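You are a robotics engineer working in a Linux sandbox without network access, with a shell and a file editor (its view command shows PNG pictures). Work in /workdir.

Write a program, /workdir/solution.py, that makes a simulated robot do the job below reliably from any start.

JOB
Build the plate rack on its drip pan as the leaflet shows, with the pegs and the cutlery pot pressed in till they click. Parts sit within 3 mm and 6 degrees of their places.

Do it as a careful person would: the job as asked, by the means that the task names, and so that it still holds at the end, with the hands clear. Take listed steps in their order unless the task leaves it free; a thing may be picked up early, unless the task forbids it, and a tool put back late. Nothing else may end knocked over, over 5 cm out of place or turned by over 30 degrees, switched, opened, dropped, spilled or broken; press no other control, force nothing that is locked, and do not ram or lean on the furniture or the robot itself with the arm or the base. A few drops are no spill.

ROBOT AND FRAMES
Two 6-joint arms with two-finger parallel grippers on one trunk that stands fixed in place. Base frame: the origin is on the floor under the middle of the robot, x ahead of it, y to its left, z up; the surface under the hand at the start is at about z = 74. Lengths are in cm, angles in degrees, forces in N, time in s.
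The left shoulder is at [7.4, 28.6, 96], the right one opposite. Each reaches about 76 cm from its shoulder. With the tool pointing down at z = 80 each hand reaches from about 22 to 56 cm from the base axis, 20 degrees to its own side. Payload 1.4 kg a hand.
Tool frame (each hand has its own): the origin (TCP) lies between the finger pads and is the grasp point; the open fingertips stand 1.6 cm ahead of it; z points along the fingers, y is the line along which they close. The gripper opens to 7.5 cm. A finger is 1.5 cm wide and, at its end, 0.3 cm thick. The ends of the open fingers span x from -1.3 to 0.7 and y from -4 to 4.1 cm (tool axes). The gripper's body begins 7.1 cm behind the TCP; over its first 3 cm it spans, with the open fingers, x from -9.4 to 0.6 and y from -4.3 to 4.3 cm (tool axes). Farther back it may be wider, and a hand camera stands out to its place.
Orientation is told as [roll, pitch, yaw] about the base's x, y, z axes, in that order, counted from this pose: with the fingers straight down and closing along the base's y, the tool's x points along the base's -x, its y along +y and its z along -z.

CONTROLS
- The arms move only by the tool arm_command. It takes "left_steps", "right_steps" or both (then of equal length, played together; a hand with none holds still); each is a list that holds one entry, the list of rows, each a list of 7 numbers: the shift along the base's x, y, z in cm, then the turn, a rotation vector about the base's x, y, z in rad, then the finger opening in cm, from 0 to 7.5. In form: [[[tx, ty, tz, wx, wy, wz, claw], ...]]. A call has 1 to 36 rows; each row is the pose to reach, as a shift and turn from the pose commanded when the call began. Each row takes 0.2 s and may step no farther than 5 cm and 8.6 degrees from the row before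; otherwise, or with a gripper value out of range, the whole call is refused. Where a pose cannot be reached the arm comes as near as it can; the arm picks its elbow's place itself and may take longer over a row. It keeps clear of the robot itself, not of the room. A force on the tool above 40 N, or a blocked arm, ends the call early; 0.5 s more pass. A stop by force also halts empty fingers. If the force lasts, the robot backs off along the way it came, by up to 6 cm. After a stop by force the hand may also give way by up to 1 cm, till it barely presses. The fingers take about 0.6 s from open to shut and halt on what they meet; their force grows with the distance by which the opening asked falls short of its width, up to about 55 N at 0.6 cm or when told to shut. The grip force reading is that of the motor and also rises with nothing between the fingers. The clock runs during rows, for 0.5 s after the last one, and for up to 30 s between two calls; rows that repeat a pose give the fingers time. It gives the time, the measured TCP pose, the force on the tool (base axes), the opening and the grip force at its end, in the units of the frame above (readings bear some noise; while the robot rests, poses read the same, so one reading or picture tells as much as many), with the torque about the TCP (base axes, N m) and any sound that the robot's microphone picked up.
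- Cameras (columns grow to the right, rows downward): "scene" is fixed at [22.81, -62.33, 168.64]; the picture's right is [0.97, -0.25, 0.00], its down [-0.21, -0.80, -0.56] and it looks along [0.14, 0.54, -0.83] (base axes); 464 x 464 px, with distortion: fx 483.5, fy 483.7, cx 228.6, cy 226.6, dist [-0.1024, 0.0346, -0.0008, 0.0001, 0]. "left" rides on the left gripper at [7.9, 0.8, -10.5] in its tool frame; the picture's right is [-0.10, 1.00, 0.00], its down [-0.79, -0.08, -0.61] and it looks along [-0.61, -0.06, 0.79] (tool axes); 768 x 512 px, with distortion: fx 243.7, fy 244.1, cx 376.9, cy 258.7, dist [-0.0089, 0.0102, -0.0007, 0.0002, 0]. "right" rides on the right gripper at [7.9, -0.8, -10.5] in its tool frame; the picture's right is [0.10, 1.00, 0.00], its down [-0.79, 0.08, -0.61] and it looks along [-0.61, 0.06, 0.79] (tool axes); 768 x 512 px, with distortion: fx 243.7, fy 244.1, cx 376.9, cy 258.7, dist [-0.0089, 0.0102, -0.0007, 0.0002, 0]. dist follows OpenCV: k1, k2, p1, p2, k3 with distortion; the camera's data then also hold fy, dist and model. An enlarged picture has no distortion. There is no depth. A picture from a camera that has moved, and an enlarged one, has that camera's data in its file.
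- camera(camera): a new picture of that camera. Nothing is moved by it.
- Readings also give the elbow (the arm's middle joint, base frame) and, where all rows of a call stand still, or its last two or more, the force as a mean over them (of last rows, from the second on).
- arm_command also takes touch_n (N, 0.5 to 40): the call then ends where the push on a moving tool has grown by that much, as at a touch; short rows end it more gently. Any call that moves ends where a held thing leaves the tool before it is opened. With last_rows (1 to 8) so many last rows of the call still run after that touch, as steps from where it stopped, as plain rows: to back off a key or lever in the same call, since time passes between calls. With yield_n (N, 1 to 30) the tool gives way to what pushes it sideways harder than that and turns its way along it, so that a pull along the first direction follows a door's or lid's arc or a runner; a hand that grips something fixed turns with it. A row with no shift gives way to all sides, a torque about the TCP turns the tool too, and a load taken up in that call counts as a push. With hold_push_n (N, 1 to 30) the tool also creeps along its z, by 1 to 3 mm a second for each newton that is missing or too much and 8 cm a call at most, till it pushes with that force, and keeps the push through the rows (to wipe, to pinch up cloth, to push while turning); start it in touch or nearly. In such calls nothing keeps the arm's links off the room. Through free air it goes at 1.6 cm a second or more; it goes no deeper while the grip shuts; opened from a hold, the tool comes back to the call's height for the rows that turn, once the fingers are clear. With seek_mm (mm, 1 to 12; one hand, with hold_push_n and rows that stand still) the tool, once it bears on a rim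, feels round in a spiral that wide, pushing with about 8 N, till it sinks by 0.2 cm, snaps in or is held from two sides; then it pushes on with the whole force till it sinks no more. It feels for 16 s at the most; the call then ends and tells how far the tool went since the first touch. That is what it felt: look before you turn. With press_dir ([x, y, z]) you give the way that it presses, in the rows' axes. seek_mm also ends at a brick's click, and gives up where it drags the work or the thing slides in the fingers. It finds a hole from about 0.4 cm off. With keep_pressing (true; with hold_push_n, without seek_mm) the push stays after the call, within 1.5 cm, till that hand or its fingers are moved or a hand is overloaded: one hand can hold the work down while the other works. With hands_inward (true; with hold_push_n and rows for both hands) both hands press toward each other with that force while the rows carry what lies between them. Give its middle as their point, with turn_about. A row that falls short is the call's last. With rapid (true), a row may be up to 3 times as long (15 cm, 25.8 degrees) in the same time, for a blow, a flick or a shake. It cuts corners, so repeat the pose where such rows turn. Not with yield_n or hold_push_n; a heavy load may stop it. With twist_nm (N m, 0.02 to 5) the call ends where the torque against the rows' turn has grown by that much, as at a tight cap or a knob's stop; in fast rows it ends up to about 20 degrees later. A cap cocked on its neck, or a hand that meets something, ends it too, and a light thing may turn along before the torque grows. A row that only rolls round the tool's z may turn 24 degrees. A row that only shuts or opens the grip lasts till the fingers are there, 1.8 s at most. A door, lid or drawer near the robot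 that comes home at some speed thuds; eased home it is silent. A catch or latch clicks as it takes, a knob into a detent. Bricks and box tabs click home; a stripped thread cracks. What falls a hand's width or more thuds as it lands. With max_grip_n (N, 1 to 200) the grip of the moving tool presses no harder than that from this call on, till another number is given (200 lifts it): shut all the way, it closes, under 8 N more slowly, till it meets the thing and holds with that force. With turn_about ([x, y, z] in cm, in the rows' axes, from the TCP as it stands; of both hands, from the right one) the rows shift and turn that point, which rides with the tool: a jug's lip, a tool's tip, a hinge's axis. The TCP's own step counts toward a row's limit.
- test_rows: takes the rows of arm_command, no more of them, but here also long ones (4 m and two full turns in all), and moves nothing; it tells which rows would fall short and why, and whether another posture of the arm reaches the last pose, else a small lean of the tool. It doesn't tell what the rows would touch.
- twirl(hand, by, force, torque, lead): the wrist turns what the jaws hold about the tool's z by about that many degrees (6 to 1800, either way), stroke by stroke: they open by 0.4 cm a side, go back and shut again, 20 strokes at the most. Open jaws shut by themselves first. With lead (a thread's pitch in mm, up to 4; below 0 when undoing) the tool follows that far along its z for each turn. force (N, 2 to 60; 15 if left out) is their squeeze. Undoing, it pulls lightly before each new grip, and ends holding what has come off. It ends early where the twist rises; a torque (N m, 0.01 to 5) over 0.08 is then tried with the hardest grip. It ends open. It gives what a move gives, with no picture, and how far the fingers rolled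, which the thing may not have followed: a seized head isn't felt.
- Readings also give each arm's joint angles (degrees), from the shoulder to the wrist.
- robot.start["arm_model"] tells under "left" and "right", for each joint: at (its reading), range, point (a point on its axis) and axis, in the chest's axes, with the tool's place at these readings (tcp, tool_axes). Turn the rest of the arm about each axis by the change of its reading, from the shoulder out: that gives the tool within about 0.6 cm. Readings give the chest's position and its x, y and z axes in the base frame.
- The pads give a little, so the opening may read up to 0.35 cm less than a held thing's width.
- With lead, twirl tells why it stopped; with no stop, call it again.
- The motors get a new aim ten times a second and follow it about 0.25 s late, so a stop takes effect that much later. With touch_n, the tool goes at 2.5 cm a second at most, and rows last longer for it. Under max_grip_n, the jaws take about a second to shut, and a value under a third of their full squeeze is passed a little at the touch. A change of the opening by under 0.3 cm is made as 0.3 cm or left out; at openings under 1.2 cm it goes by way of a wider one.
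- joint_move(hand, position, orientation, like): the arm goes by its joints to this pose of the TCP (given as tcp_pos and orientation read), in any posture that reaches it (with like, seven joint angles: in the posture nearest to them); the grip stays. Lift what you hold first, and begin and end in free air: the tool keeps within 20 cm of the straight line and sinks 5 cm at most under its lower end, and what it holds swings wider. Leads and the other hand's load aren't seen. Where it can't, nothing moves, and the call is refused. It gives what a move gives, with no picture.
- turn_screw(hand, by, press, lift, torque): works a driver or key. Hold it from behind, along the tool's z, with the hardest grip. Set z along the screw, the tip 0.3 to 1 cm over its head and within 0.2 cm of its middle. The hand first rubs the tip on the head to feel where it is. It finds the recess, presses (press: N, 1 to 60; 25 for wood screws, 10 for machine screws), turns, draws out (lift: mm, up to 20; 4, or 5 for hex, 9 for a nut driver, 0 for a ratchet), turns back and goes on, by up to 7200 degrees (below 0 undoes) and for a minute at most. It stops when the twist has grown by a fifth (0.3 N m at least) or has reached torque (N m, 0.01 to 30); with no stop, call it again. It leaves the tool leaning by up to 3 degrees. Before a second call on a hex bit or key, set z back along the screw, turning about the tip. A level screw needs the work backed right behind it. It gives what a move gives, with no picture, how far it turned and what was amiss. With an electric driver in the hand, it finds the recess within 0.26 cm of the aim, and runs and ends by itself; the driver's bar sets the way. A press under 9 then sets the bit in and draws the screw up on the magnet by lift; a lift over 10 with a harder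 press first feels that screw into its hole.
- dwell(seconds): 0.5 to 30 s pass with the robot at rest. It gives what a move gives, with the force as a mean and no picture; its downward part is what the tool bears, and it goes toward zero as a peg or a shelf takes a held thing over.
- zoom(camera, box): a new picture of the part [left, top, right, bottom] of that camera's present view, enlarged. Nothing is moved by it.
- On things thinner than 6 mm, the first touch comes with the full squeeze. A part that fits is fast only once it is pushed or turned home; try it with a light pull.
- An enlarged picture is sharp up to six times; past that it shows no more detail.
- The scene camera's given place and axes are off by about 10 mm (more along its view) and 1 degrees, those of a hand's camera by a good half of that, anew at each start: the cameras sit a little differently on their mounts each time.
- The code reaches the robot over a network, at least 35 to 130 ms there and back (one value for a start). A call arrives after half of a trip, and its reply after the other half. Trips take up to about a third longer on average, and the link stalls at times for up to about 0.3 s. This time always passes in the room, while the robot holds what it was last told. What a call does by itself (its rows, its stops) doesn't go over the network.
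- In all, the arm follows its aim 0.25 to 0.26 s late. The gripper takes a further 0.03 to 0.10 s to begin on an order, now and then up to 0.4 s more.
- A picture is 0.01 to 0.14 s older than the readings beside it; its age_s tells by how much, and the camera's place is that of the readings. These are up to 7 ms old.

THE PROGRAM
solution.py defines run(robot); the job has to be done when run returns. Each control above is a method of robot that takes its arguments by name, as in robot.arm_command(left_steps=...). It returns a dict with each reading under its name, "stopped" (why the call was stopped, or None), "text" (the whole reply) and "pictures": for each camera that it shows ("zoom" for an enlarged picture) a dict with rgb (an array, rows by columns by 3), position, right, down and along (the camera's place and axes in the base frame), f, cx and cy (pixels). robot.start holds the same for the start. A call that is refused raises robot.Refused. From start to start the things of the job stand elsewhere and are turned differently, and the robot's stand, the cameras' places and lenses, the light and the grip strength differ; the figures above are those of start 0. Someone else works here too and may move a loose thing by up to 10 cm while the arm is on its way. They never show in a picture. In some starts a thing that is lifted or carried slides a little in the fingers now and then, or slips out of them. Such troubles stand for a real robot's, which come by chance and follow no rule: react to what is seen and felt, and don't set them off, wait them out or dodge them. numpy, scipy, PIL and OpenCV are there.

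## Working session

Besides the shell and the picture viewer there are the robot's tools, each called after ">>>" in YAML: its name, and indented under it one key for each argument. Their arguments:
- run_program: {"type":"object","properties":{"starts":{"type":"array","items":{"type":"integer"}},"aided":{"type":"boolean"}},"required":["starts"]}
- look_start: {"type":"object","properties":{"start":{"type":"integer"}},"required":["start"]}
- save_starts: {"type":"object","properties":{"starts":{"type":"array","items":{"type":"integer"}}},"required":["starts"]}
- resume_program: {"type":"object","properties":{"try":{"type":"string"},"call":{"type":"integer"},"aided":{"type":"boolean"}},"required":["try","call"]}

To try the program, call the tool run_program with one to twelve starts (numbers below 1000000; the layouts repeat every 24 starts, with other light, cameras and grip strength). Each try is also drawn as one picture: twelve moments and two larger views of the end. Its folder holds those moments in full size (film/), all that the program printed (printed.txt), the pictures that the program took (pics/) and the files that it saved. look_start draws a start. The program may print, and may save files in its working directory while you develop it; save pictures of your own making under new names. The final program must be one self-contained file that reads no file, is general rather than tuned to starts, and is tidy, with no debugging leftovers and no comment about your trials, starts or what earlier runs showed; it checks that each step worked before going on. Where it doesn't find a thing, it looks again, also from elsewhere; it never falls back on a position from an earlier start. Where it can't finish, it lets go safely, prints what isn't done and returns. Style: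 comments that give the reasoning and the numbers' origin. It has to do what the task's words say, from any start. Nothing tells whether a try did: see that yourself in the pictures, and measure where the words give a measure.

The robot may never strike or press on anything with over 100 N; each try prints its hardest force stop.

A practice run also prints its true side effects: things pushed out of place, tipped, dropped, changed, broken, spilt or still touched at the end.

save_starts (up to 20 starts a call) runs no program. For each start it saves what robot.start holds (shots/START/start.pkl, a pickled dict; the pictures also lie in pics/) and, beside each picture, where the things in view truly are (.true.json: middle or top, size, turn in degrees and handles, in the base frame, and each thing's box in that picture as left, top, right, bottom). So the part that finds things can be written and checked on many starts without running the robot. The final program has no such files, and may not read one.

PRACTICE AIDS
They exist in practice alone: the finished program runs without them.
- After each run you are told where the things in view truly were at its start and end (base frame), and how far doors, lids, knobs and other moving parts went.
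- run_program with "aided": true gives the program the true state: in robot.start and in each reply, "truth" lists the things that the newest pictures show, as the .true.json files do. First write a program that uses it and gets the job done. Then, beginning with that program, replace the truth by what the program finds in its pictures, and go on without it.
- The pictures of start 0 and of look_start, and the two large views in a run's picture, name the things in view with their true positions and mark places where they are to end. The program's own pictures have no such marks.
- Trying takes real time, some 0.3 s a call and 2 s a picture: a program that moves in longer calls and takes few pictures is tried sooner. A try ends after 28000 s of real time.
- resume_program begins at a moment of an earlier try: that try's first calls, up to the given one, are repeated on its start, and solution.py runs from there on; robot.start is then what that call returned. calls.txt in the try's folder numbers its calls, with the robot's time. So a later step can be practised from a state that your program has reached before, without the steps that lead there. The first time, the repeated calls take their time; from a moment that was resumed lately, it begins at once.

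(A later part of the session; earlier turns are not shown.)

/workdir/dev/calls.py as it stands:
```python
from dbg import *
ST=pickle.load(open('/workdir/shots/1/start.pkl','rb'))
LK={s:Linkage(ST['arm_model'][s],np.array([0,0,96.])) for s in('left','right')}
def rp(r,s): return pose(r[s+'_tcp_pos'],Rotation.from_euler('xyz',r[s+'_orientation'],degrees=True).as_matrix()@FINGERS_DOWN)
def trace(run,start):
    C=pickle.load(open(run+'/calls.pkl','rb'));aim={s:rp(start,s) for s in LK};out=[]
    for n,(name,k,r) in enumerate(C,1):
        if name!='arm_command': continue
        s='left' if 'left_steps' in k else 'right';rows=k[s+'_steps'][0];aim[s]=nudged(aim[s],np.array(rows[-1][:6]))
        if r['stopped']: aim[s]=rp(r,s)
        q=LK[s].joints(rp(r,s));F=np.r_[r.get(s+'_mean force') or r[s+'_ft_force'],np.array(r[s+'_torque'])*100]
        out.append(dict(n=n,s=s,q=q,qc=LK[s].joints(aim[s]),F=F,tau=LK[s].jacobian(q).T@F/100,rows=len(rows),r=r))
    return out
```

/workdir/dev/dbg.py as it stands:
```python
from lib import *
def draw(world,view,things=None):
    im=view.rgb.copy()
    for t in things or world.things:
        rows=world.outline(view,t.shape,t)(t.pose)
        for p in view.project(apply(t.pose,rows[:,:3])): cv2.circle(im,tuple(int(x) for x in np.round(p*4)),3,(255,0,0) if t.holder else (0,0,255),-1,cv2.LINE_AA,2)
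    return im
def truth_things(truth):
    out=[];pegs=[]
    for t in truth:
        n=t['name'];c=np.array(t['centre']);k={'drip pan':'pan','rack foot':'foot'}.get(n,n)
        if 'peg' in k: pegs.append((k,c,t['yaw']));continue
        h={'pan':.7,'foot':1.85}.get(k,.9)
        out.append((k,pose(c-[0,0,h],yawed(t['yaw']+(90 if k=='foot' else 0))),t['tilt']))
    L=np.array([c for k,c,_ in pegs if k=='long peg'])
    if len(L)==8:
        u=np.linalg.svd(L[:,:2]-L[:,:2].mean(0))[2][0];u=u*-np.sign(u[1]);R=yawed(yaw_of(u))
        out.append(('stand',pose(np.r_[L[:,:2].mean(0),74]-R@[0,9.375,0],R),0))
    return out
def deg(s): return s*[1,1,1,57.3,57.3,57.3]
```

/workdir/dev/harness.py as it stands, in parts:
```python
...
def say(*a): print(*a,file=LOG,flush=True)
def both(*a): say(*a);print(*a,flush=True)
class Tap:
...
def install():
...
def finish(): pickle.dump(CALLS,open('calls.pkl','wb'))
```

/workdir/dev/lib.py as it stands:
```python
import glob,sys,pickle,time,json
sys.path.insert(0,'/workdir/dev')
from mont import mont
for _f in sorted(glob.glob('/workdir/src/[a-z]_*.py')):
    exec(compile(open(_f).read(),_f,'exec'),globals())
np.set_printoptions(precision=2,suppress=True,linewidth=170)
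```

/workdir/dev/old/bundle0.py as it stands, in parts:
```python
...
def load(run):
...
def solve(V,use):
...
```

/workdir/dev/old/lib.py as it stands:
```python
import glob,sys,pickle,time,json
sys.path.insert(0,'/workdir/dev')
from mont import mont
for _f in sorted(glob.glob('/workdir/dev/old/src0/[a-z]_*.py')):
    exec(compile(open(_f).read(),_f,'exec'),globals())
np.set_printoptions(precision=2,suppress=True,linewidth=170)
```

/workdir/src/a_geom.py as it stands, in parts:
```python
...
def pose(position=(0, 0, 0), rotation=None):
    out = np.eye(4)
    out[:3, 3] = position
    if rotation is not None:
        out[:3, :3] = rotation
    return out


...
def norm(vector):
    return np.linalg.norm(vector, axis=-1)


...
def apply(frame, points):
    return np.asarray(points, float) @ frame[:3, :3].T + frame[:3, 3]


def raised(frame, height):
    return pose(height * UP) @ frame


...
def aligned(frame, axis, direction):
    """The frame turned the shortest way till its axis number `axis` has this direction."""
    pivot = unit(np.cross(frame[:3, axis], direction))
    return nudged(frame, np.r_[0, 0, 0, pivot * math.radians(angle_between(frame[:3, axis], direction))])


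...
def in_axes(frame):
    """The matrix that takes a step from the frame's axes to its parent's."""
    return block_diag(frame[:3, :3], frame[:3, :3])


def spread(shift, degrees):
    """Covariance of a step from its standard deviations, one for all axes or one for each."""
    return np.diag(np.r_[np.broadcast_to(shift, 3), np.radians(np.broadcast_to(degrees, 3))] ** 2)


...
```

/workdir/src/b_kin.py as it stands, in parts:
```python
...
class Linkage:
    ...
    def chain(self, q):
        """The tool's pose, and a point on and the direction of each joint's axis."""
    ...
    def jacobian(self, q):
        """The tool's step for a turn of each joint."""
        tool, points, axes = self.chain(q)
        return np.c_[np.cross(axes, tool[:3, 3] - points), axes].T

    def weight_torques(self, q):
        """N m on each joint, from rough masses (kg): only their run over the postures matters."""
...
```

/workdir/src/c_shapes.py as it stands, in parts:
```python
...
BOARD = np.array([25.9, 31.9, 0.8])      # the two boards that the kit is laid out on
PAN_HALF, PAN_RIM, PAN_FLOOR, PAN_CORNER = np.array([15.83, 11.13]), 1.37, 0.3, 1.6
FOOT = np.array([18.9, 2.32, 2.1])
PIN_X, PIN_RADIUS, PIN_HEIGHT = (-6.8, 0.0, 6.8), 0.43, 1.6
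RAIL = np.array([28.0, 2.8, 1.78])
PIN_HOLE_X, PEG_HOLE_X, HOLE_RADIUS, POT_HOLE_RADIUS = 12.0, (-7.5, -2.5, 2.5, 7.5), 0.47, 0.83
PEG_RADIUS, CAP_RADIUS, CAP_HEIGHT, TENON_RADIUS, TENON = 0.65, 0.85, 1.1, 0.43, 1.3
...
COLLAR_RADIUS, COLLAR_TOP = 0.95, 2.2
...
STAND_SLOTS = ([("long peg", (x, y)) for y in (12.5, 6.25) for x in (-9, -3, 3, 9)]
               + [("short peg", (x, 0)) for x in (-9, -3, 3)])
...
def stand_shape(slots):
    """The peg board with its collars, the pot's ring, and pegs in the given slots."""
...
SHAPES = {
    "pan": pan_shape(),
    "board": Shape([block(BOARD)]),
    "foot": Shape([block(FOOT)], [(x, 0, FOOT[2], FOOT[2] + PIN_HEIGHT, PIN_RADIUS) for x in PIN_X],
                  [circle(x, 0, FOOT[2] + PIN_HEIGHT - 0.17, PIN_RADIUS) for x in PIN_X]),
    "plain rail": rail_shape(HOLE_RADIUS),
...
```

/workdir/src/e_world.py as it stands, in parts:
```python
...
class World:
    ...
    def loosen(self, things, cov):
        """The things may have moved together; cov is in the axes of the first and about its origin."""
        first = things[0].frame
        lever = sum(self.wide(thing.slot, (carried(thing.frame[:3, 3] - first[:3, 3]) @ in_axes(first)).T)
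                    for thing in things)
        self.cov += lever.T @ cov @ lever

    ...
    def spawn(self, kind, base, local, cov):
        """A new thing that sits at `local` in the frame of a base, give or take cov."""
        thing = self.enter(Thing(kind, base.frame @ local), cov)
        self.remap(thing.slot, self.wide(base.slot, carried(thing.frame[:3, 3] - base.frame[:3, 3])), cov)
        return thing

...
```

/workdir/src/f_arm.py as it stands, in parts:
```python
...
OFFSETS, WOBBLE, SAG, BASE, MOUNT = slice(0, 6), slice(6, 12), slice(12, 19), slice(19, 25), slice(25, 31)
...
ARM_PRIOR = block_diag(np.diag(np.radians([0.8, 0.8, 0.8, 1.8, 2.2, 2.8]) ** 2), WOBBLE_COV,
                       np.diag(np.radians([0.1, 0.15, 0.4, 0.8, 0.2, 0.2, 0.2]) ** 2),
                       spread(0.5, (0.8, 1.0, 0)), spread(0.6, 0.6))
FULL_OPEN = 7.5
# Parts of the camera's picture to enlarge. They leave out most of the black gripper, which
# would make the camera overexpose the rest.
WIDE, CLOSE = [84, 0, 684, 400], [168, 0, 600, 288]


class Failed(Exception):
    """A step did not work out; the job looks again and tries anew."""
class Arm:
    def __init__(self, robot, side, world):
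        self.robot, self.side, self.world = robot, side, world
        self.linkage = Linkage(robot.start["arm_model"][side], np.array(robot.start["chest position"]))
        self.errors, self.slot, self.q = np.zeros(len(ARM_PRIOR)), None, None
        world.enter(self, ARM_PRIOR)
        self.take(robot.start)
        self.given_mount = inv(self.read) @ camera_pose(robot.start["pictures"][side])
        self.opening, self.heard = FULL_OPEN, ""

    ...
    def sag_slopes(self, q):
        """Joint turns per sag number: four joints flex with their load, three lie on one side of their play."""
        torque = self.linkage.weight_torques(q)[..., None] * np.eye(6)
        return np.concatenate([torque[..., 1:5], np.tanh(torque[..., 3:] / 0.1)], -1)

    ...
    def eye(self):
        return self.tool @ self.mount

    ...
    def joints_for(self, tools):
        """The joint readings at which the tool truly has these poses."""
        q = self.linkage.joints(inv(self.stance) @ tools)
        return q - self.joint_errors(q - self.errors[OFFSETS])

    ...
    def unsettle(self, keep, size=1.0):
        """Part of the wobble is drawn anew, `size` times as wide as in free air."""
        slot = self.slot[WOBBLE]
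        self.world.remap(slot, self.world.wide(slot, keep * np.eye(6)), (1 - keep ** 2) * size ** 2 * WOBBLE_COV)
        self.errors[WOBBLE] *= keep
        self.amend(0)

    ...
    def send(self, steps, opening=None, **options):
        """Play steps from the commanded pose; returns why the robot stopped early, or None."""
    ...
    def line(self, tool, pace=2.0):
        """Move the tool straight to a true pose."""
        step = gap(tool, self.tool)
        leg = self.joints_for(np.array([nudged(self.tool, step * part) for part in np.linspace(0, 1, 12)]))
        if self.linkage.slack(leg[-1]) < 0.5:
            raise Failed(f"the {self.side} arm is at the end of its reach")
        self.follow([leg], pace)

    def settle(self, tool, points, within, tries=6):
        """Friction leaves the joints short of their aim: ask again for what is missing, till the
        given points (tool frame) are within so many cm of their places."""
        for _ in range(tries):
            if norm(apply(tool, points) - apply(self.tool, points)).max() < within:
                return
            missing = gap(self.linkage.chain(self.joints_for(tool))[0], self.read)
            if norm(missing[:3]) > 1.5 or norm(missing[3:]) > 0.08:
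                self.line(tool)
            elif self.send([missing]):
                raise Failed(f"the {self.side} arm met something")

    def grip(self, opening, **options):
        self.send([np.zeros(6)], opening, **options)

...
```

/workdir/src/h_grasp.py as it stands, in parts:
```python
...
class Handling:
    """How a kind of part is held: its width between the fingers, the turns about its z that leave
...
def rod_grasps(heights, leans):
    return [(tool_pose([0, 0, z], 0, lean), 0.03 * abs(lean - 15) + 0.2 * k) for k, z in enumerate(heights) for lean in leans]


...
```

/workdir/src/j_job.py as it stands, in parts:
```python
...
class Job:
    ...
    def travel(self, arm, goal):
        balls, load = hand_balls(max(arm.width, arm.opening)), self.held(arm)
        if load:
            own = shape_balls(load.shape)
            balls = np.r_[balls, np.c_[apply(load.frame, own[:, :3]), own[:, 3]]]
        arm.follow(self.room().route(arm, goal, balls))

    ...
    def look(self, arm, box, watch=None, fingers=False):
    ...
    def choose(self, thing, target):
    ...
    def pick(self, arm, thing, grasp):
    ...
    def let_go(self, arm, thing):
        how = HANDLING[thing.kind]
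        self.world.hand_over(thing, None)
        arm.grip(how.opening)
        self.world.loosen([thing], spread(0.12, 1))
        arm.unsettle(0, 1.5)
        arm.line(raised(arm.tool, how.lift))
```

View /workdir/tmp/a.png

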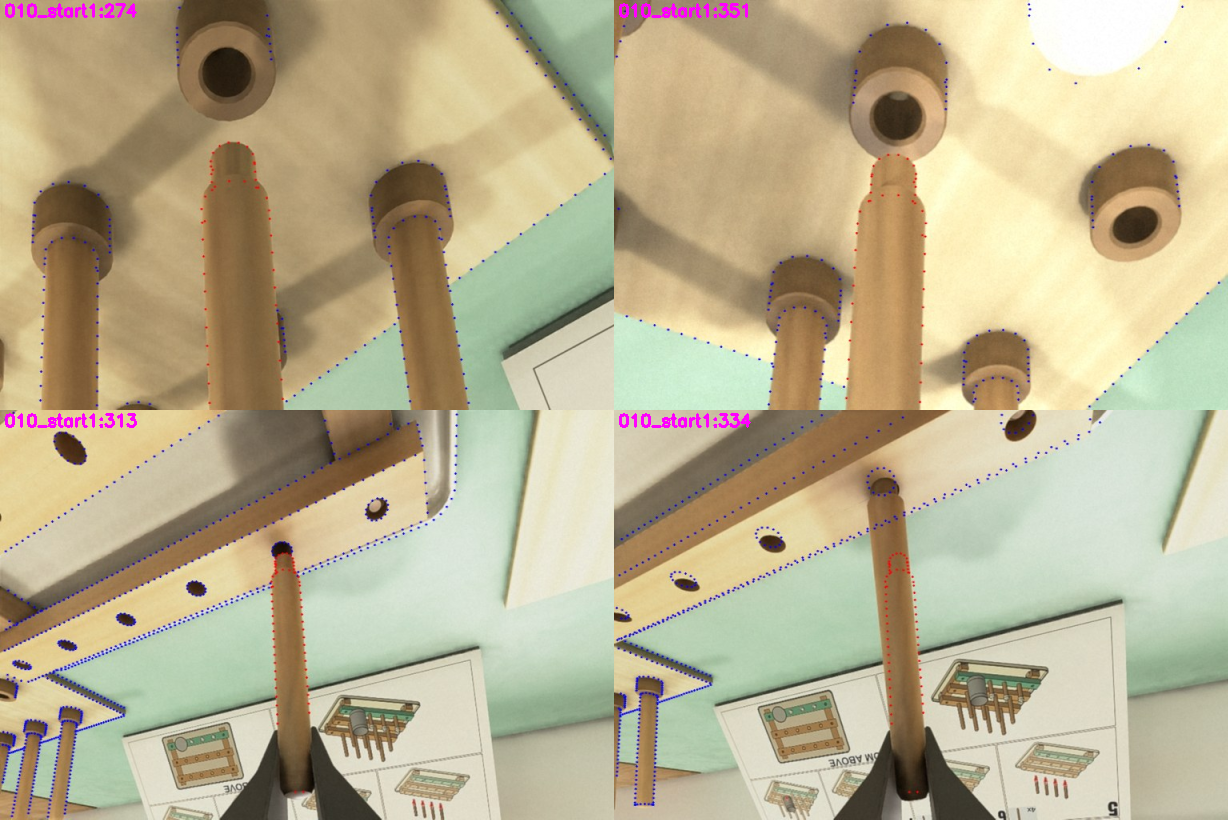

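```bash
cd /workdir && python - <<'E'
import json,glob
f=sorted(glob.glob('shots/1/**/*.true.json',recursive=True))[0]
d=json.load(open(f)); d=d if isinstance(d,list) else d.get('things',d)
seen=set()
for t in d:
    if t['name'] in seen: continue
    seen.add(t['name']);print({k:v for k,v in t.items() if k!='box'})
E
python - <<'E'
import sys;sys.path.insert(0,'/workdir/dev')
from calls import *
S=pickle.load(open('/workdir/runs/010_start1/look/0262.pkl','rb'));w=S['post']
for a in w.members[:2]:
    sd=np.sqrt(np.diag(w.cov)[a.slot]);print(a.side,'off',np.degrees(a.errors[OFFSETS]),'sag',np.degrees(a.errors[SAG]),'sd',np.degrees(sd[SAG]))
    print(vars(a.linkage))
T=trace('/workdir/runs/010_start1',ST)
for t in T:
    if 319<=t['n']<=333 or 386<=t['n']<=400: print(t['n'],np.degrees(t['qc']-t['q']),t['tau'],t['F'])
print(T[-1]['r']['text'])
E
```

```text
{'name': 'drip pan', 'centre': [36.7, 11.6, 74.7], 'size': [31.6, 22.2, 1.4], 'yaw': -90.0, 'tilt': 0, 'foot_top_z': [74.0, 75.4]}
{'name': 'rack foot', 'centre': [38.1, 32.8, 76.6], 'size': [2.4, 19.0, 3.7], 'yaw': -89.0, 'tilt': 0, 'foot_top_z': [74.8, 78.5]}
{'name': 'plain rail', 'centre': [41.8, 43.5, 75.7], 'size': [28.0, 2.8, 1.8], 'yaw': 1.0, 'tilt': 0, 'foot_top_z': [74.8, 76.6]}
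{'name': 'green rail', 'centre': [43.5, 59.8, 75.4], 'size': [28.0, 2.8, 1.8], 'yaw': 16.0, 'tilt': 6, 'foot_top_z': [74.0, 76.8]}
{'name': 'long peg', 'centre': [53.5, -10.2, 80.7], 'size': [1.3, 1.3, 11.7], 'yaw': -89.0, 'tilt': 0, 'foot_top_z': [74.9, 86.6]}
{'name': 'short peg', 'centre': [41.0, -10.5, 78.7], 'size': [1.7, 1.7, 7.6], 'yaw': -89.0, 'tilt': 0, 'foot_top_z': [74.9, 82.5]}
left off [-0.07  0.42  0.29 -1.37  0.11  1.97] sag [ 0.03  0.02  0.11 -0.01 -0.06  0.02  0.01] sd [0.01 0.05 0.18 0.68 0.17 0.15 0.2 ]
{'base': array([ 6.  , 29.99, 96.  ]), 'offset': np.float64(2.001424492705133), 'upper': np.float64(26.40107573565895), 'fore': np.float64(25.228896131222232), 'neck': np.float64(7.401872590736583), 'length': np.float64(16.624267475155655), 'crank': np.float64(4.40675170184774), 'kink': 0.23990968038909213, 'limits': array([[-3.02,  2.58],
       [-1.54,  2.06],
       [ 0.39,  3.05],
       [-1.54,  1.54],
       [-1.54,  1.54],
       [-2.06,  2.06]])}
right off [ 0.19 -0.09 -0.02  0.4  -1.33  2.66] sag [-0.02 -0.01  0.1  -0.12  0.01 -0.04 -0.  ] sd [0.04 0.11 0.28 0.74 0.2  0.16 0.2 ]
{'base': array([  6.  , -30.01,  96.  ]), 'offset': np.float64(1.9998499943745778), 'upper': np.float64(26.397145679031283), 'fore': np.float64(25.22059872405887), 'neck': np.float64(7.39464028382057), 'length': np.float64(16.633844416203242), 'crank': np.float64(4.398498314517344), 'kink': 0.2401109528226605, 'limits': array([[-2.58,  3.02],
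       [-1.54,  2.06],
       [ 0.39,  3.05],
       [-1.54,  1.54],
       [-1.54,  1.54],
       [-2.06,  2.06]])}
319 [ 0.01 -0.06  0.08 -0.09  0.12 -0.24] [-0.13  0.27  0.34  0.14 -0.07 -0.07] [-0.5 -0.3 -0.7 -3.  -1.   4. ]
320 [-0.06  0.1   0.28 -0.55  0.16 -0.3 ] [ 0.15 -0.27 -0.19  0.01  0.04 -0.02] [-0.07  0.37  0.95 -1.    7.    2.  ]
321 [-0.03 -0.03  0.36 -0.6   0.14 -0.27] [ 0.01 -0.31 -0.31 -0.09  0.02  0.02] [ 0.17  0.01  0.91  3.    3.   -1.  ]
322 [-0.09  0.15  0.63 -1.04  0.12 -0.24] [-0.01 -1.74 -1.    0.03 -0.01 -0.02] [-1.76  0.43  5.49  6.   14.    2.  ]
323 [-0.06  0.23  0.51 -0.91  0.15 -0.29] [ 0.09 -1.95 -1.14  0.02  0.01  0.  ] [-1.8   0.75  6.19  6.   18.    0.  ]
324 [-0.16  0.39  0.22 -0.47  0.16 -0.29] [-0.16 -2.41 -1.49 -0.06 -0.13 -0.03] [-2.09  0.22  7.55  3.   22.   -2.  ]
325 [-0.04  0.47  0.35  0.02  0.16 -0.27] [ 0.06 -3.03 -2.01 -0.25  0.01 -0.  ] [-1.99  0.7   9.14  9.   19.    1.  ]
326 [-0.25  0.38  0.64  0.61  0.22 -0.36] [-0.07 -3.49 -2.5  -0.44 -0.07 -0.01] [-1.65  0.3  10.31  9.   25.   -1.  ]
327 [-0.3   0.48  0.73  1.22  0.3  -0.31] [-0.22 -4.13 -2.83 -0.48 -0.14 -0.08] [-2.52  0.05 12.15  8.   27.    4.  ]
328 [-0.08  0.78  0.57  1.99  0.24 -0.21] [-0.03 -4.52 -3.18 -0.62 -0.04 -0.01] [-2.34  0.57 13.13 12.   28.    1.  ]
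329 [-0.2   0.86  0.51  3.07  0.26 -0.22] [-0.22 -5.21 -3.75 -0.9  -0.15 -0.03] [-2.5   0.18 14.68  8.   24.   -1.  ]
330 [-0.05  0.89  0.76  3.38  0.4  -0.25] [-0.18 -5.52 -3.81 -0.87 -0.08  0.02] [-3.15  0.47 15.59 17.   24.   -1.  ]
331 [-0.11  1.17  0.53  4.23  0.44 -0.29] [-0.15 -5.84 -4.17 -1.09 -0.08  0.02] [-2.8   0.44 16.16 15.   22.   -1.  ]
332 [-0.1   1.    0.86  4.88  0.38 -0.21] [-0.29 -6.19 -4.46 -1.21 -0.19 -0.1 ] [-2.81 -0.04 17.03  9.   30.    5.  ]
333 [-0.13  0.93  1.    5.6   0.4  -0.22] [-0.12 -6.37 -4.49 -1.27 -0.16 -0.09] [-3.06  0.54 17.27  3.   26.    2.  ]
386 [ 0.    0.09 -0.64  0.32  0.05 -0.12] [ 0.13  0.29 -0.54 -0.68  0.02  0.02] [ 2.2  3.  -0.9 -1.   3.  -2. ]
387 [ 0.    0.16 -0.51  0.13  0.05 -0.12] [0.13 0.32 0.56 0.44 0.04 0.03] [-1.26 -1.11 -0.3  -3.    3.   -1.  ]
388 [ 0.    0.13 -0.   -0.04  0.12 -0.15] [-0.03 -0.22  0.45  0.56 -0.    0.04] [-1.88 -2.23  0.76 -1.    1.   -3.  ]
389 [-0.01  0.2   0.27 -0.39  0.07 -0.08] [-0.17 -3.64 -2.85 -1.13 -0.04 -0.01] [  1.99   1.96   6.55 -18.    11.    -2.  ]
390 [-0.05  0.34  0.37 -0.02  0.12 -0.16] [-0.05 -4.01 -3.17 -1.26  0.02 -0.03] [  2.17   2.39   7.21 -21.    15.     2.  ]
391 [ 0.02  0.39  0.4   0.8   0.01 -0.11] [ 0.17 -4.8  -3.38 -1.13  0.09  0.04] [  0.84   1.53   8.78 -22.    16.    -3.  ]
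392 [-0.07  0.44  0.71  0.94 -0.05 -0.15] [ 0.13 -5.21 -3.54 -1.13  0.11  0.02] [  0.57   1.01   9.51 -20.    16.     0.  ]
393 [ 0.02  0.52  1.06  0.8  -0.14 -0.11] [ 0.07 -5.27 -3.27 -0.82  0.11  0.04] [ -0.34  -0.21   9.85 -22.    19.     0.  ]
394 [-0.01  0.97  0.26  2.36 -0.13 -0.18] [-0.16 -6.   -4.04 -1.31  0.01 -0.  ] [  0.75   0.53  10.81 -20.    12.    -2.  ]
395 [-0.04  1.05  0.4   2.75 -0.14 -0.19] [-0.06 -6.44 -4.17 -1.24  0.05  0.01] [  0.18   0.08  11.74 -25.    17.    -1.  ]
396 [ 0.01  1.08  0.51  3.29 -0.31 -0.15] [ 0.27 -6.22 -3.52 -0.75  0.19  0.06] [ -1.9   -1.55  11.55 -19.    17.     0.  ]
397 [-0.04  1.22  0.51  3.87 -0.26 -0.26] [ 0.19 -7.04 -4.19 -1.06  0.12  0.04] [ -1.41  -1.11  12.91 -26.    15.    -3.  ]
398 [-0.04  1.23  0.5   4.88 -0.31 -0.22] [ 0.2  -6.99 -4.01 -0.95  0.16  0.04] [ -1.95  -1.81  12.8  -21.    15.     0.  ]
399 [-0.1   1.27  0.64  5.4  -0.32 -0.27] [ 0.02 -7.13 -4.55 -1.42  0.11  0.01] [ -0.27  -0.3   12.71 -21.    16.     1.  ]
400 [-0.12  1.44  0.33  6.45 -0.38 -0.32] [ 0.13 -7.65 -5.06 -1.7   0.12  0.01] [  0.1    0.48  13.49 -25.    16.    -1.  ]
t: 428.4
left_tcp_pos: [21.79, 51.9, 99.51]
left_orientation: [0.6, -9.0, 56.7]
left_ft_force: [0.0, -0.5, -0.2]
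left_torque: [-0.01, -0.02, 0.01]
left_grip_width: 3.24
left_gripper_force: 0.0
left_joint angles: [-54.0, 0.9, 0.0, 99.4, 70.7, 91.0, 2.6]
left_elbow: [7.4, 32.0, 122.39]
right_tcp_pos: [43.33, 9.27, 89.07]
right_orientation: [0.6, -24.8, 44.1]
right_ft_force: [4.2, 4.6, 1.5]
right_torque: [0.0, 0.03, -0.02]
right_grip_width: 1.15
right_gripper_force: 53.7
right_joint angles: [46.4, 52.2, 0.0, 50.4, 52.6, 90.3, 2.1]
right_elbow: [21.8, -13.5, 112.19]
right joints allow a turn about the tool's z of: [120.0, -120.0]
chest position: [-0.0, -0.01, 96.0]
chest axes: [[1.0, 0.0, 0.0], [0.0, 1.0, 0.0], [0.0, 0.0, 1.0]]
```

```bash
cd /workdir && python - <<'E'
import re
p='src/c_shapes.py';s=open(p).read()
s=s.replace("1.37, 0.3, 1.6","1.37, 0.4, 1.6").replace("FOOT = np.array([18.9, 2.32, 2.1])","FOOT = np.array([18.9, 2.32, 2.2])").replace("0.43, 1.6\nRAIL","0.43, 1.5\nRAIL")
open(p,'w').write(s)
p='src/f_arm.py';s=open(p).read()
s=s.replace("""FULL_OPEN = 7.5
""","""FULL_OPEN = 7.5
# The joints are springs with friction: N m per rad that they trail their aim, and twice the lag
# (rad) that friction alone leaves. Both come from the joint readings under a push and in free air.
STIFFNESS = np.degrees([2.0, 6.2, 7.0, 0.23, 0.18, 0.1])
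STICKING = np.radians([0.2, 0.3, 0.9, 1.1, 0.4, 0.6])
""")
s=s.replace("""        self.errors, self.slot, self.q = np.zeros(len(ARM_PRIOR)), None, None
""","""        self.errors, self.slot, self.q = np.zeros(len(ARM_PRIOR)), None, None
        self.load = np.zeros(6)  # N m on the joints from what the hand pushes on
""")
s=s.replace("torque = self.linkage.weight_torques(q)[..., None] * np.eye(6)","torque = (self.linkage.weight_torques(q) + self.load)[..., None] * np.eye(6)")
a=s.index("    def settle(");b=s.index("    def grip(")
s=s[:a]+'''    def settle(self, tool, points, within, tries=3):
        """Bring the given points (tool frame) to within so many cm of their places. Friction leaves
        each joint short of its aim, but by the same amount whenever it arrives the same way. So the
        aim is shifted by what is missing, and approached anew from 8 mm above."""
        for _ in range(tries):
            if norm(apply(tool, points) - apply(self.tool, points)).max() < within:
                return
            q = self.joints_for(tool)
            back = np.linalg.solve(self.linkage.jacobian(q), [0, 0, 0.8, 0, 0, 0])
            back = np.where(back < -1e-3, -1, 1) * np.clip(abs(back), STICKING, 0.06)
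            steps = [gap(at, self.read) for at in self.linkage.chain(q + np.outer([1, 1, 0.5, 0.15, 0], back))[0]]
            if norm(steps[-1][:3]) > 1.5 or norm(steps[-1][3:]) > 0.06:
                self.line(tool)
            elif self.send(steps):
                raise Failed(f"the {self.side} arm met something")

    def push(self, aim, tool, force, through):
        """Move the aim (a pose in terms of the readings) to where the springs of the joints hold the
        tool at its true pose against an upward force on the line through a point. Returns the aim."""
        _, points, axes = self.linkage.chain(self.q)
        self.load = (np.cross(through - points, force * UP) * axes).sum(-1) / 100
        after = self.linkage.chain(self.joints_for(tool) - self.load / STIFFNESS)[0]
        step = gap(after, aim)
        parts = np.linspace(0, 1, 3 + int(norm(step[3:]) / 0.05))[1:]
        why = self.send([step * part for part in [*parts, 1, 1]])
        if why:
            raise Failed(f"the {self.side} arm {why}")
        return after

'''+s[b:]
open(p,'w').write(s)
E
cat >> dev/harness.py <<'E'
def restore(robot,path):
    w=pickle.load(open(path,'rb'))['post'];job=Job.__new__(Job);job.world=w
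    job.arms=job.left,job.right=w.members[:2]
    for a in job.arms:
        a.robot=robot
        if not hasattr(a,'load'): a.load=np.zeros(6)
    for t in w.things:
        if t.kind!='stand' and not getattr(t,'pegs',None): t.shape=SHAPES[t.kind]
        if t.kind in('pan','stand'): setattr(job,t.kind,t)
    return job
E
cat > solution.py <<'E'
import sys; sys.path.insert(0,'/workdir/dev')
from harness import *
import lib
def run(robot):
    install();robot=Tap(robot)
    try: main(robot)
    except Exception: both(traceback.format_exc()[-900:])
    finish()
def main(robot):
    job=restore(robot,'/workdir/runs/010_start1/look/0262.pkl');w=job.world;L,R=job.arms;pan=job.pan
    rails=sorted([t for t in w.things if 'rail' in t.kind],key=lambda t:-t.frame[0,3])
    def err(t,goal): return deg(gap(t.pose,goal))
    slots=list(STAND_SLOTS)
    for slot,rail,x,below in((4,0,-7.5,1.5),(5,0,-2.5,4),(6,0,2.5,4),(8,2,-7.5,0),(9,2,-2.5,0)):
        kind,(sx,sy)=STAND_SLOTS[slot];slots.remove(STAND_SLOTS[slot]);job.stand.shape=stand_shape(slots)
        if below: HANDLING[kind]=Handling(1.3,1.9,ROUND,3.0,rod_grasps([10.4-below],PEG_LEANS))
        t=w.spawn(kind,job.stand,pose((sx,sy,COLLAR_TOP)),spread(.04,1));rail=rails[rail]
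        x*=np.sign(rail.frame[:3,0]@pan.frame[:3,0]);local=pose((x,0,RAIL[2]))
        arm,grasp,spin=job.choose(t,rail.frame@local);goal=lambda:aligned(rail.frame@local,2,UP)@spin
        both('==',t.kind,arm.side,grasp[:3,3],grasp[:3,2])
        job.pick(arm,t,grasp);say('  inhand',deg(gap(inv(t.frame),grasp)),arm.width)
        job.travel(arm,raised(goal(),3.5)@inv(t.frame))
        job.look(arm,WIDE);arm.line(raised(goal(),1.7)@inv(t.frame))
        for attempt in range(3):
            for k in range(4):
                job.look(arm,CLOSE);e=gap(t.pose@pose((0,0,-TENON)),raised(goal(),.4));say('  line',deg(e))
                if norm(e[:2])<.05: break
                for j in range(3):
                    arm.settle(raised(goal(),1.7)@inv(t.frame),apply(t.frame,[(0,0,-TENON)]),.04,1)
                    e=gap(t.pose@pose((0,0,-TENON)),raised(goal(),.4));say('    settle',deg(e))
                    if norm(e[:2])<.04: break
            arm.heard='';aim=arm.read;top=arm.read
            for k in range(8):
                why=arm.send([[0,0,-.07*i,0,0,0] for i in(1,2,3,3,3)]);aim=raised(aim,-.21)
                say(f'  [{robot.n}] down',err(t,goal()),'F',arm.force.round(1),'lag',deg(gap(aim,arm.read)))
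                if arm.read[2,3]-aim[2,3]>.2 or arm.force[2]>5: break
            arm.unsettle(.5,2);job.look(arm,CLOSE);say('  touch',err(t,goal()))
            if err(t,goal())[2]<1.1: break
            arm.line(raised(goal(),2.5)@inv(t.frame));arm.line(raised(goal(),1.7)@inv(t.frame))
        slide=in_axes(inv(t.frame))@spread((.1,.02,.1),(.2,2,.2))@in_axes(inv(t.frame)).T
        for force in (5,8,11,14,17,20,23,26,29,32):
            h=err(t,goal())[2]
            aim=arm.push(aim,raised(goal(),h)@inv(t.frame),force,t.pose[:3,3])
            e0=err(t,goal());arm.unsettle(.7,2);w.loosen([t],slide);job.look(arm,CLOSE)
            say(f'  [{robot.n}] push {force} pre',e0,'post',err(t,goal()),'F',arm.force.round(1),'inhand',deg(gap(inv(t.frame),grasp))[3:])
            if 'click' in arm.heard: break
        h=err(t,goal())[2];aim=arm.push(aim,raised(goal(),h)@inv(t.frame),0,t.pose[:3,3])
        arm.unsettle(0,2);job.look(arm,CLOSE);say('  relaxed',err(t,goal()),arm.force,'sag',np.degrees(arm.errors[SAG]))
        job.let_go(arm,t);job.look(arm,CLOSE);both(t.kind,'left',err(t,goal()),robot.t,'click' in arm.heard,force)
E
cp solution.py dev/exp_press1.py; sed -n 260,264p runs/010_start1/calls.txt | cut -c1-150
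```

```text
260 264.2 s arm_command
261 265.7 s arm_command
262 265.8 s zoom
263 270.3 s arm_command
264 270.5 s zoom
```

>>> resume_program:
  try: "010_start1"
  call: 262

```text
start 1: the program ran to its end; ended at 413 s after 119 calls; force stops 0; side effects: none; picture: runs/012_start1/film.png
truly, at the start (base frame, cm): drip pan middle [36.7, 11.6, 74.7], turned -90.0 degrees; rack foot middle [38.1, 32.8, 76.6], turned -89.0 degrees; rack foot middle [38.0, 38.0, 76.6], turned -89.0 degrees; plain rail middle [41.8, 43.5, 75.7], turned 1.0 degrees; plain rail middle [41.7, 49.1, 75.7], turned 1.0 degrees; green rail middle [43.5, 59.8, 75.4], turned 16.0 degrees; long peg middle [53.5, -10.2, 80.7], turned -89.0 degrees; long peg middle [53.6, -16.2, 80.7], turned -89.0 degrees; long peg middle [53.8, -22.2, 80.7], turned -89.0 degrees; long peg middle [53.9, -28.2, 80.7], turned -89.0 degrees; long peg middle [47.3, -10.4, 80.7], turned -89.0 degrees; long peg middle [47.5, -16.4, 80.7], turned -89.0 degrees; long peg middle [47.6, -22.4, 80.7], turned -89.0 degrees; long peg middle [47.7, -28.4, 80.7], turned -89.0 degrees; short peg middle [41.0, -10.5, 78.7], turned -89.0 degrees; short peg middle [41.2, -16.5, 78.7], turned -89.0 degrees
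truly, at the end (base frame, cm): drip pan middle [36.7, 11.6, 74.7], turned -90.0 degrees; rack foot middle [36.7, -0.4, 76.2], turned -90.0 degrees; rack foot middle [36.8, 23.6, 76.2], turned -90.0 degrees; plain rail middle [43.5, 11.6, 77.5], turned -90.0 degrees; plain rail middle [36.7, 11.6, 77.5], turned -90.0 degrees; green rail middle [30.0, 11.6, 77.5], turned -90.0 degrees; long peg middle [53.5, -10.2, 80.7], turned -89.0 degrees; long peg middle [53.7, -16.2, 80.7], turned -89.0 degrees; long peg middle [53.8, -22.2, 80.7], turned -89.0 degrees; long peg middle [53.9, -28.2, 80.7], turned -89.0 degrees; long peg middle [43.5, 19.1, 83.1], turned -64.0 degrees; long peg middle [43.6, 14.2, 83.1], turned -45.0 degrees; long peg middle [47.6, -22.4, 80.7], turned -89.0 degrees; long peg middle [47.7, -28.4, 80.7], turned -89.0 degrees; short peg middle [41.0, -10.5, 78.7], turned -89.0 degrees; short peg middle [41.2, -16.5, 78.7], turned -89.0 degrees
== long peg left [0.  0.  8.9] [ 0.38  0.43 -0.82]
long peg left [ 0.22 -0.08 -0.15 -0.83 -2.1   0.36] 336.0 False 32
== long peg right [0.  0.  6.4] [-0.06  0.57 -0.82]
long peg left [ 0.25  0.37 -0.22  0.29 -0.88  0.16] 412.4 False 32
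== long peg right [0.  0.  6.4] [-0.04  0.42 -0.91]
Traceback (most recent call last):
  File "solution.py", line 6, in run
    try: main(robot)
         ~~~~^^^^^^^
  File "solution.py", line 21, in main
    job.pick(arm,t,grasp);say('  inhand',deg(gap(inv(t.frame),grasp)),arm.width)
    ~~~~~~~~^^^^^^^^^^^^^
  File "/workdir/src/j_job.py", line 74, in pick
    self.travel(arm, raised(thing.frame @ grasp, how.lift))
    ~~~~~~~~~~~^^^^^^^^^^^^^^^^^^^^^^^^^^^^^^^^^^^^^^^^^^^^
  File "/workdir/src/j_job.py", line 33, in travel
    arm.follow(self.room().route(arm, goal, balls))
               ~~~~~~~~~~~~~~~~~^^^^^^^^^^^^^^^^^^
  File "/workdir/src/g_plan.py", line 84, in route
    raise Failed(f"the {arm.side} arm finds no free way")
lib.Failed: the right arm finds no free way
```

```bash
cd /workdir && grep -v " look " runs/012_start1/log.txt | cut -c1-220
```

```text
== long peg left [0.  0.  8.9] [ 0.38  0.43 -0.82]
  inhand [ 0.02  0.03  0.08 -0.72  0.05  0.23] 1.14
  line [-0.22  0.08  0.15  0.04 -0.12  0.09]
    settle [-0.11  0.07 -0.01  0.19 -0.02 -0.47]
    settle [ 0.22  0.05  0.05 -0.32 -0.19  0.17]
    settle [ 0.    0.05 -0.07  0.03 -0.17 -0.48]
  line [-0.02  0.18 -0.08 -0.05 -0.17 -0.14]
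    settle [-0.05  0.02  0.09  0.19  0.4   0.11]
    settle [ 0.    0.02 -0.14 -0.08  0.07  0.09]
  line [-0.05 -0.   -0.16 -0.11  0.11  0.07]
    settle [ 0.    0.01  0.01 -0.06 -0.32 -0.1 ]
  line [-0.02  0.05 -0.02 -0.13 -0.35  0.1 ]
    settle [-0.1  -0.22 -0.06 -0.32  0.22  0.24]
    settle [ 0.01  0.12  0.22  0.28 -0.13 -0.01]
    settle [ 0.01  0.1  -0.11  0.11  0.23 -0.08]
  [30] down [-0.04  0.02  1.35  0.08  0.14 -0.08] F [-0.2 -0.1  1.2] lag [ 0.06  0.07  0.02  0.03  0.1  -0.  ]
  [31] down [-0.    0.04  1.19  0.08  0.15 -0.09] F [-0.2 -0.   1.2] lag [ 0.02  0.05 -0.03  0.03  0.1  -0.  ]
  [32] down [0.03 0.09 0.97 0.08 0.16 0.01] F [-0.8 -0.   3.9] lag [-0.01  0.   -0.02  0.03  0.1  -0.1 ]
  [33] down [-0.    0.02  0.86  0.05  0.07  0.01] F [-1.4  0.3  5.2] lag [ 0.03  0.06 -0.12  0.05  0.19 -0.1 ]
  touch [-0.02  0.03  0.9   0.03  0.04 -0.03]
  [36] push 5 pre [ 0.04  0.01  0.76 -0.06 -0.11 -0.11] post [-0.2   0.08  0.72  0.96  2.9  -0.46] F [ 1.4 -0.1  4.6] inhand [ 1.79 -2.04  0.6 ]
  [38] push 8 pre [-0.13 -0.03  0.52  0.26  0.38 -0.15] post [-0.16  0.06  0.44 -0.26 -0.56  0.06] F [ 0.2  0.8 11. ] inhand [ 1.1  -1.29  0.57]
  [40] push 11 pre [-0.2   0.04  0.21  0.15  0.45  0.14] post [-0.1   0.04  0.17  0.07  0.51  0.25] F [-0.6  0.5  8.9] inhand [ 1.19 -1.33  0.56]
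  [41] STOP/SOUND None ['heard: snap']
  [42] push 14 pre [-0.13  0.07  0.02  0.01  0.08  0.11] post [-0.2   0.07  0.13  0.49  1.59  0.1 ] F [-0.4  0.1 16.3] inhand [ 2.46 -2.57  0.71]
  [44] push 17 pre [ 0.05  0.04  0.08  0.09 -0.03  0.03] post [-0.1   0.06  0.05  0.13  0.61  0.25] F [-1.2 -0.2 19.6] inhand [ 3.18 -3.04  0.56]
  [46] push 20 pre [-0.34  0.06 -0.29  0.33  0.7   0.07] post [-0.1   0.04  0.04  0.16  0.31  0.28] F [-0.8  0.4 20.2] inhand [ 3.41 -3.23  0.57]
  [48] push 23 pre [-0.17  0.02 -0.16  0.27  0.33  0.15] post [-0.1   0.03  0.02  0.05 -0.22  0.28] F [ 0.3  0.2 25.2] inhand [ 3.24 -3.07  0.57]
  [50] push 26 pre [ 0.18 -0.05 -0.04  0.2  -0.21  0.16] post [ 0.09 -0.03  0.06 -0.02 -0.37  0.29] F [-2.4  1.  30.5] inhand [ 3.28 -2.95  0.56]
  [52] push 29 pre [ 0.25  0.02  0.08  0.07 -0.48  0.34] post [ 0.07 -0.02  0.06  0.07  0.17  0.33] F [-2.6  0.5 32.2] inhand [ 3.78 -3.3   0.52]
  [54] push 32 pre [ 0.28 -0.06  0.08  0.01 -0.66  0.25] post [-0.07  0.03  0.03  0.73  1.85  0.32] F [ 1.8 -0.4 34.1] inhand [ 5.75 -5.08  0.56]
  relaxed [ 0.22 -0.07  0.12 -0.46 -1.19  0.34] [-1.09  0.42  7.23] sag [0.06 0.05 0.23 0.07 0.03 0.04 0.06]
long peg left [ 0.22 -0.08 -0.15 -0.83 -2.1   0.36] 336.0 False 32
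== long peg right [0.  0.  6.4] [-0.06  0.57 -0.82]
  inhand [-0.03 -0.08 -0.17 -0.53 -0.23 -0.14] 1.15
  line [-0.23  0.07 -0.12 -0.27  0.16  0.23]
    settle [-0.15 -0.14 -0.36 -0.12  0.35  0.34]
    settle [-0.05  0.19  0.29  0.11 -0.09  0.07]
    settle [ 0.04 -0.24 -0.12 -0.2   0.13 -0.24]
  line [-0.23 -0.14 -0.14 -0.43  0.26 -0.12]
    settle [ 0.08  0.03  0.13  0.18 -0.19  0.26]
    settle [ 0.08  0.18  0.15  0.3  -0.08 -0.23]
    settle [-0.05 -0.05  0.01  0.01 -0.17  0.09]
  line [-0.15 -0.01  0.06  0.06 -0.28  0.11]
    settle [-0.04  0.09  0.01 -0.03  0.19  0.04]
    settle [ 0.03 -0.    0.03 -0.02  0.   -0.07]
  line [-0.21  0.11  0.09  0.   -0.08  0.07]
    settle [-0.02  0.01 -0.02 -0.07 -0.06 -0.06]
  [88] down [ 0.08 -0.08  1.27 -0.05 -0.06 -0.06] F [-3.  -3.2  0.2] lag [-0.09  0.08  0.21  0.    0.    0.  ]
  [89] down [ 0.14  0.01  1.09  0.08 -0.24 -0.12] F [-1.4 -1.5 -0.1] lag [-0.12  0.    0.18 -0.12  0.18  0.06]
  [90] down [ 0.15  0.02  1.07  0.09 -0.24 -0.12] F [-1.9 -1.6  0.4] lag [-0.12 -0.01 -0.01 -0.12  0.18  0.06]
  [91] down [ 0.13  0.02  0.96  0.05 -0.31 -0.08] F [0.2 0.4 1.9] lag [-0.09 -0.02 -0.1  -0.07  0.25  0.01]
  [92] down [ 0.19 -0.01  0.82  0.1  -0.24 -0.13] F [-0.3  0.1  3.8] lag [-0.15  0.02 -0.17 -0.12  0.18  0.06]
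  [93] down [ 0.15  0.05  0.71  0.14 -0.37 -0.09] F [ 0.1 -0.   5.6] lag [-0.09 -0.04 -0.27 -0.16  0.3   0.01]
  touch [ 0.05  0.06  0.75  0.13 -0.35 -0.07]
  [96] push 5 pre [ 0.26 -0.05  0.52  0.02 -0.2   0.03] post [-0.09  0.34  0.71 -1.05  0.93  0.62] F [-2.5 -2.5  2.2] inhand [-0.08 -0.04 -0.34]
  [98] push 8 pre [ 0.2   0.06  0.43  0.04 -0.32  0.33] post [ 0.01  0.01  0.12 -0.62  0.06  0.1 ] F [2.  3.5 8.3] inhand [ 0.37 -0.08 -0.22]
  [100] push 11 pre [ 0.14 -0.11 -0.15 -0.1   0.09  0.21] post [ 0.04  0.09 -0.01 -0.4   0.37  0.06] F [-1.8 -1.5 10. ] inhand [ 0.94 -0.16 -0.08]
  [101] STOP/SOUND None ['heard: snap']
  [102] push 14 pre [ 0.13 -0.09 -0.45  0.13 -0.02  0.09] post [ 0.27 -0.25  0.05  0.81 -0.86 -0.35] F [ 1.8  3.2 12.2] inhand [-0.19 -0.26 -0.01]
  [104] push 17 pre [ 0.06 -0.08 -0.23  0.27 -0.1   0.06] post [ 0.36 -0.15  0.04  0.69 -0.99 -0.51] F [ 0.9  0.4 18.2] inhand [-0.86 -0.29  0.04]
  [106] push 20 pre [ 0.24 -0.19 -0.3   0.   -0.36 -0.36] post [ 0.14  0.24 -0.27  0.96 -0.71 -0.03] F [ 1.9 -0.  21.3] inhand [-1.4  -0.49 -0.06]
  [108] push 23 pre [ 0.33  0.08 -0.53  0.11 -0.19 -0.23] post [ 0.15  0.28 -0.31  0.42 -0.22 -0.05] F [-0.9 -1.  23.7] inhand [-1.55 -0.61 -0.11]
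  [110] push 26 pre [ 0.24  0.13 -0.7   0.43 -0.28 -0.01] post [ 0.17  0.31 -0.32  1.33 -0.9  -0.04] F [ 1.9  2.2 24.8] inhand [-2.38 -0.71 -0.12]
  [112] push 29 pre [ 0.28  0.22 -0.62  0.67 -0.31  0.05] post [ 0.21  0.38 -0.08  2.21 -1.39  0.1 ] F [-1.2 -1.2 27.8] inhand [-4.18 -0.96 -0.24]
  [114] push 32 pre [ 0.28  0.32 -0.32  0.97 -0.37  0.16] post [ 0.22  0.39 -0.11  1.   -0.42  0.06] F [-1.6 -2.4 31.7] inhand [-4.18 -0.96 -0.24]
  relaxed [ 0.22  0.39 -0.09  0.76 -0.98  0.18] [-3.29 -4.18  0.34] sag [ 0.06  0.04  0.29  0.11  0.04 -0.   -0.08]
long peg left [ 0.25  0.37 -0.22  0.29 -0.88  0.16] 412.4 False 32
== long peg right [0.  0.  6.4] [-0.04  0.42 -0.91]
Traceback (most recent call last):
  File "solution.py", line 6, in run
    try: main(robot)
         ~~~~^^^^^^^
  File "solution.py", line 21, in main
    job.pick(arm,t,grasp);say('  inhand',deg(gap(inv(t.frame),grasp)),arm.width)
    ~~~~~~~~^^^^^^^^^^^^^
  File "/workdir/src/j_job.py", line 74, in pick
    self.travel(arm, raised(thing.frame @ grasp, how.lift))
    ~~~~~~~~~~~^^^^^^^^^^^^^^^^^^^^^^^^^^^^^^^^^^^^^^^^^^^^
  File "/workdir/src/j_job.py", line 33, in travel
    arm.follow(self.room().route(arm, goal, balls))
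               ~~~~~~~~~~~~~~~~~^^^^^^^^^^^^^^^^^^
  File "/workdir/src/g_plan.py", line 84, in route
    raise Failed(f"the {arm.side} arm finds no free way")
lib.Failed: the right arm finds no free way
```

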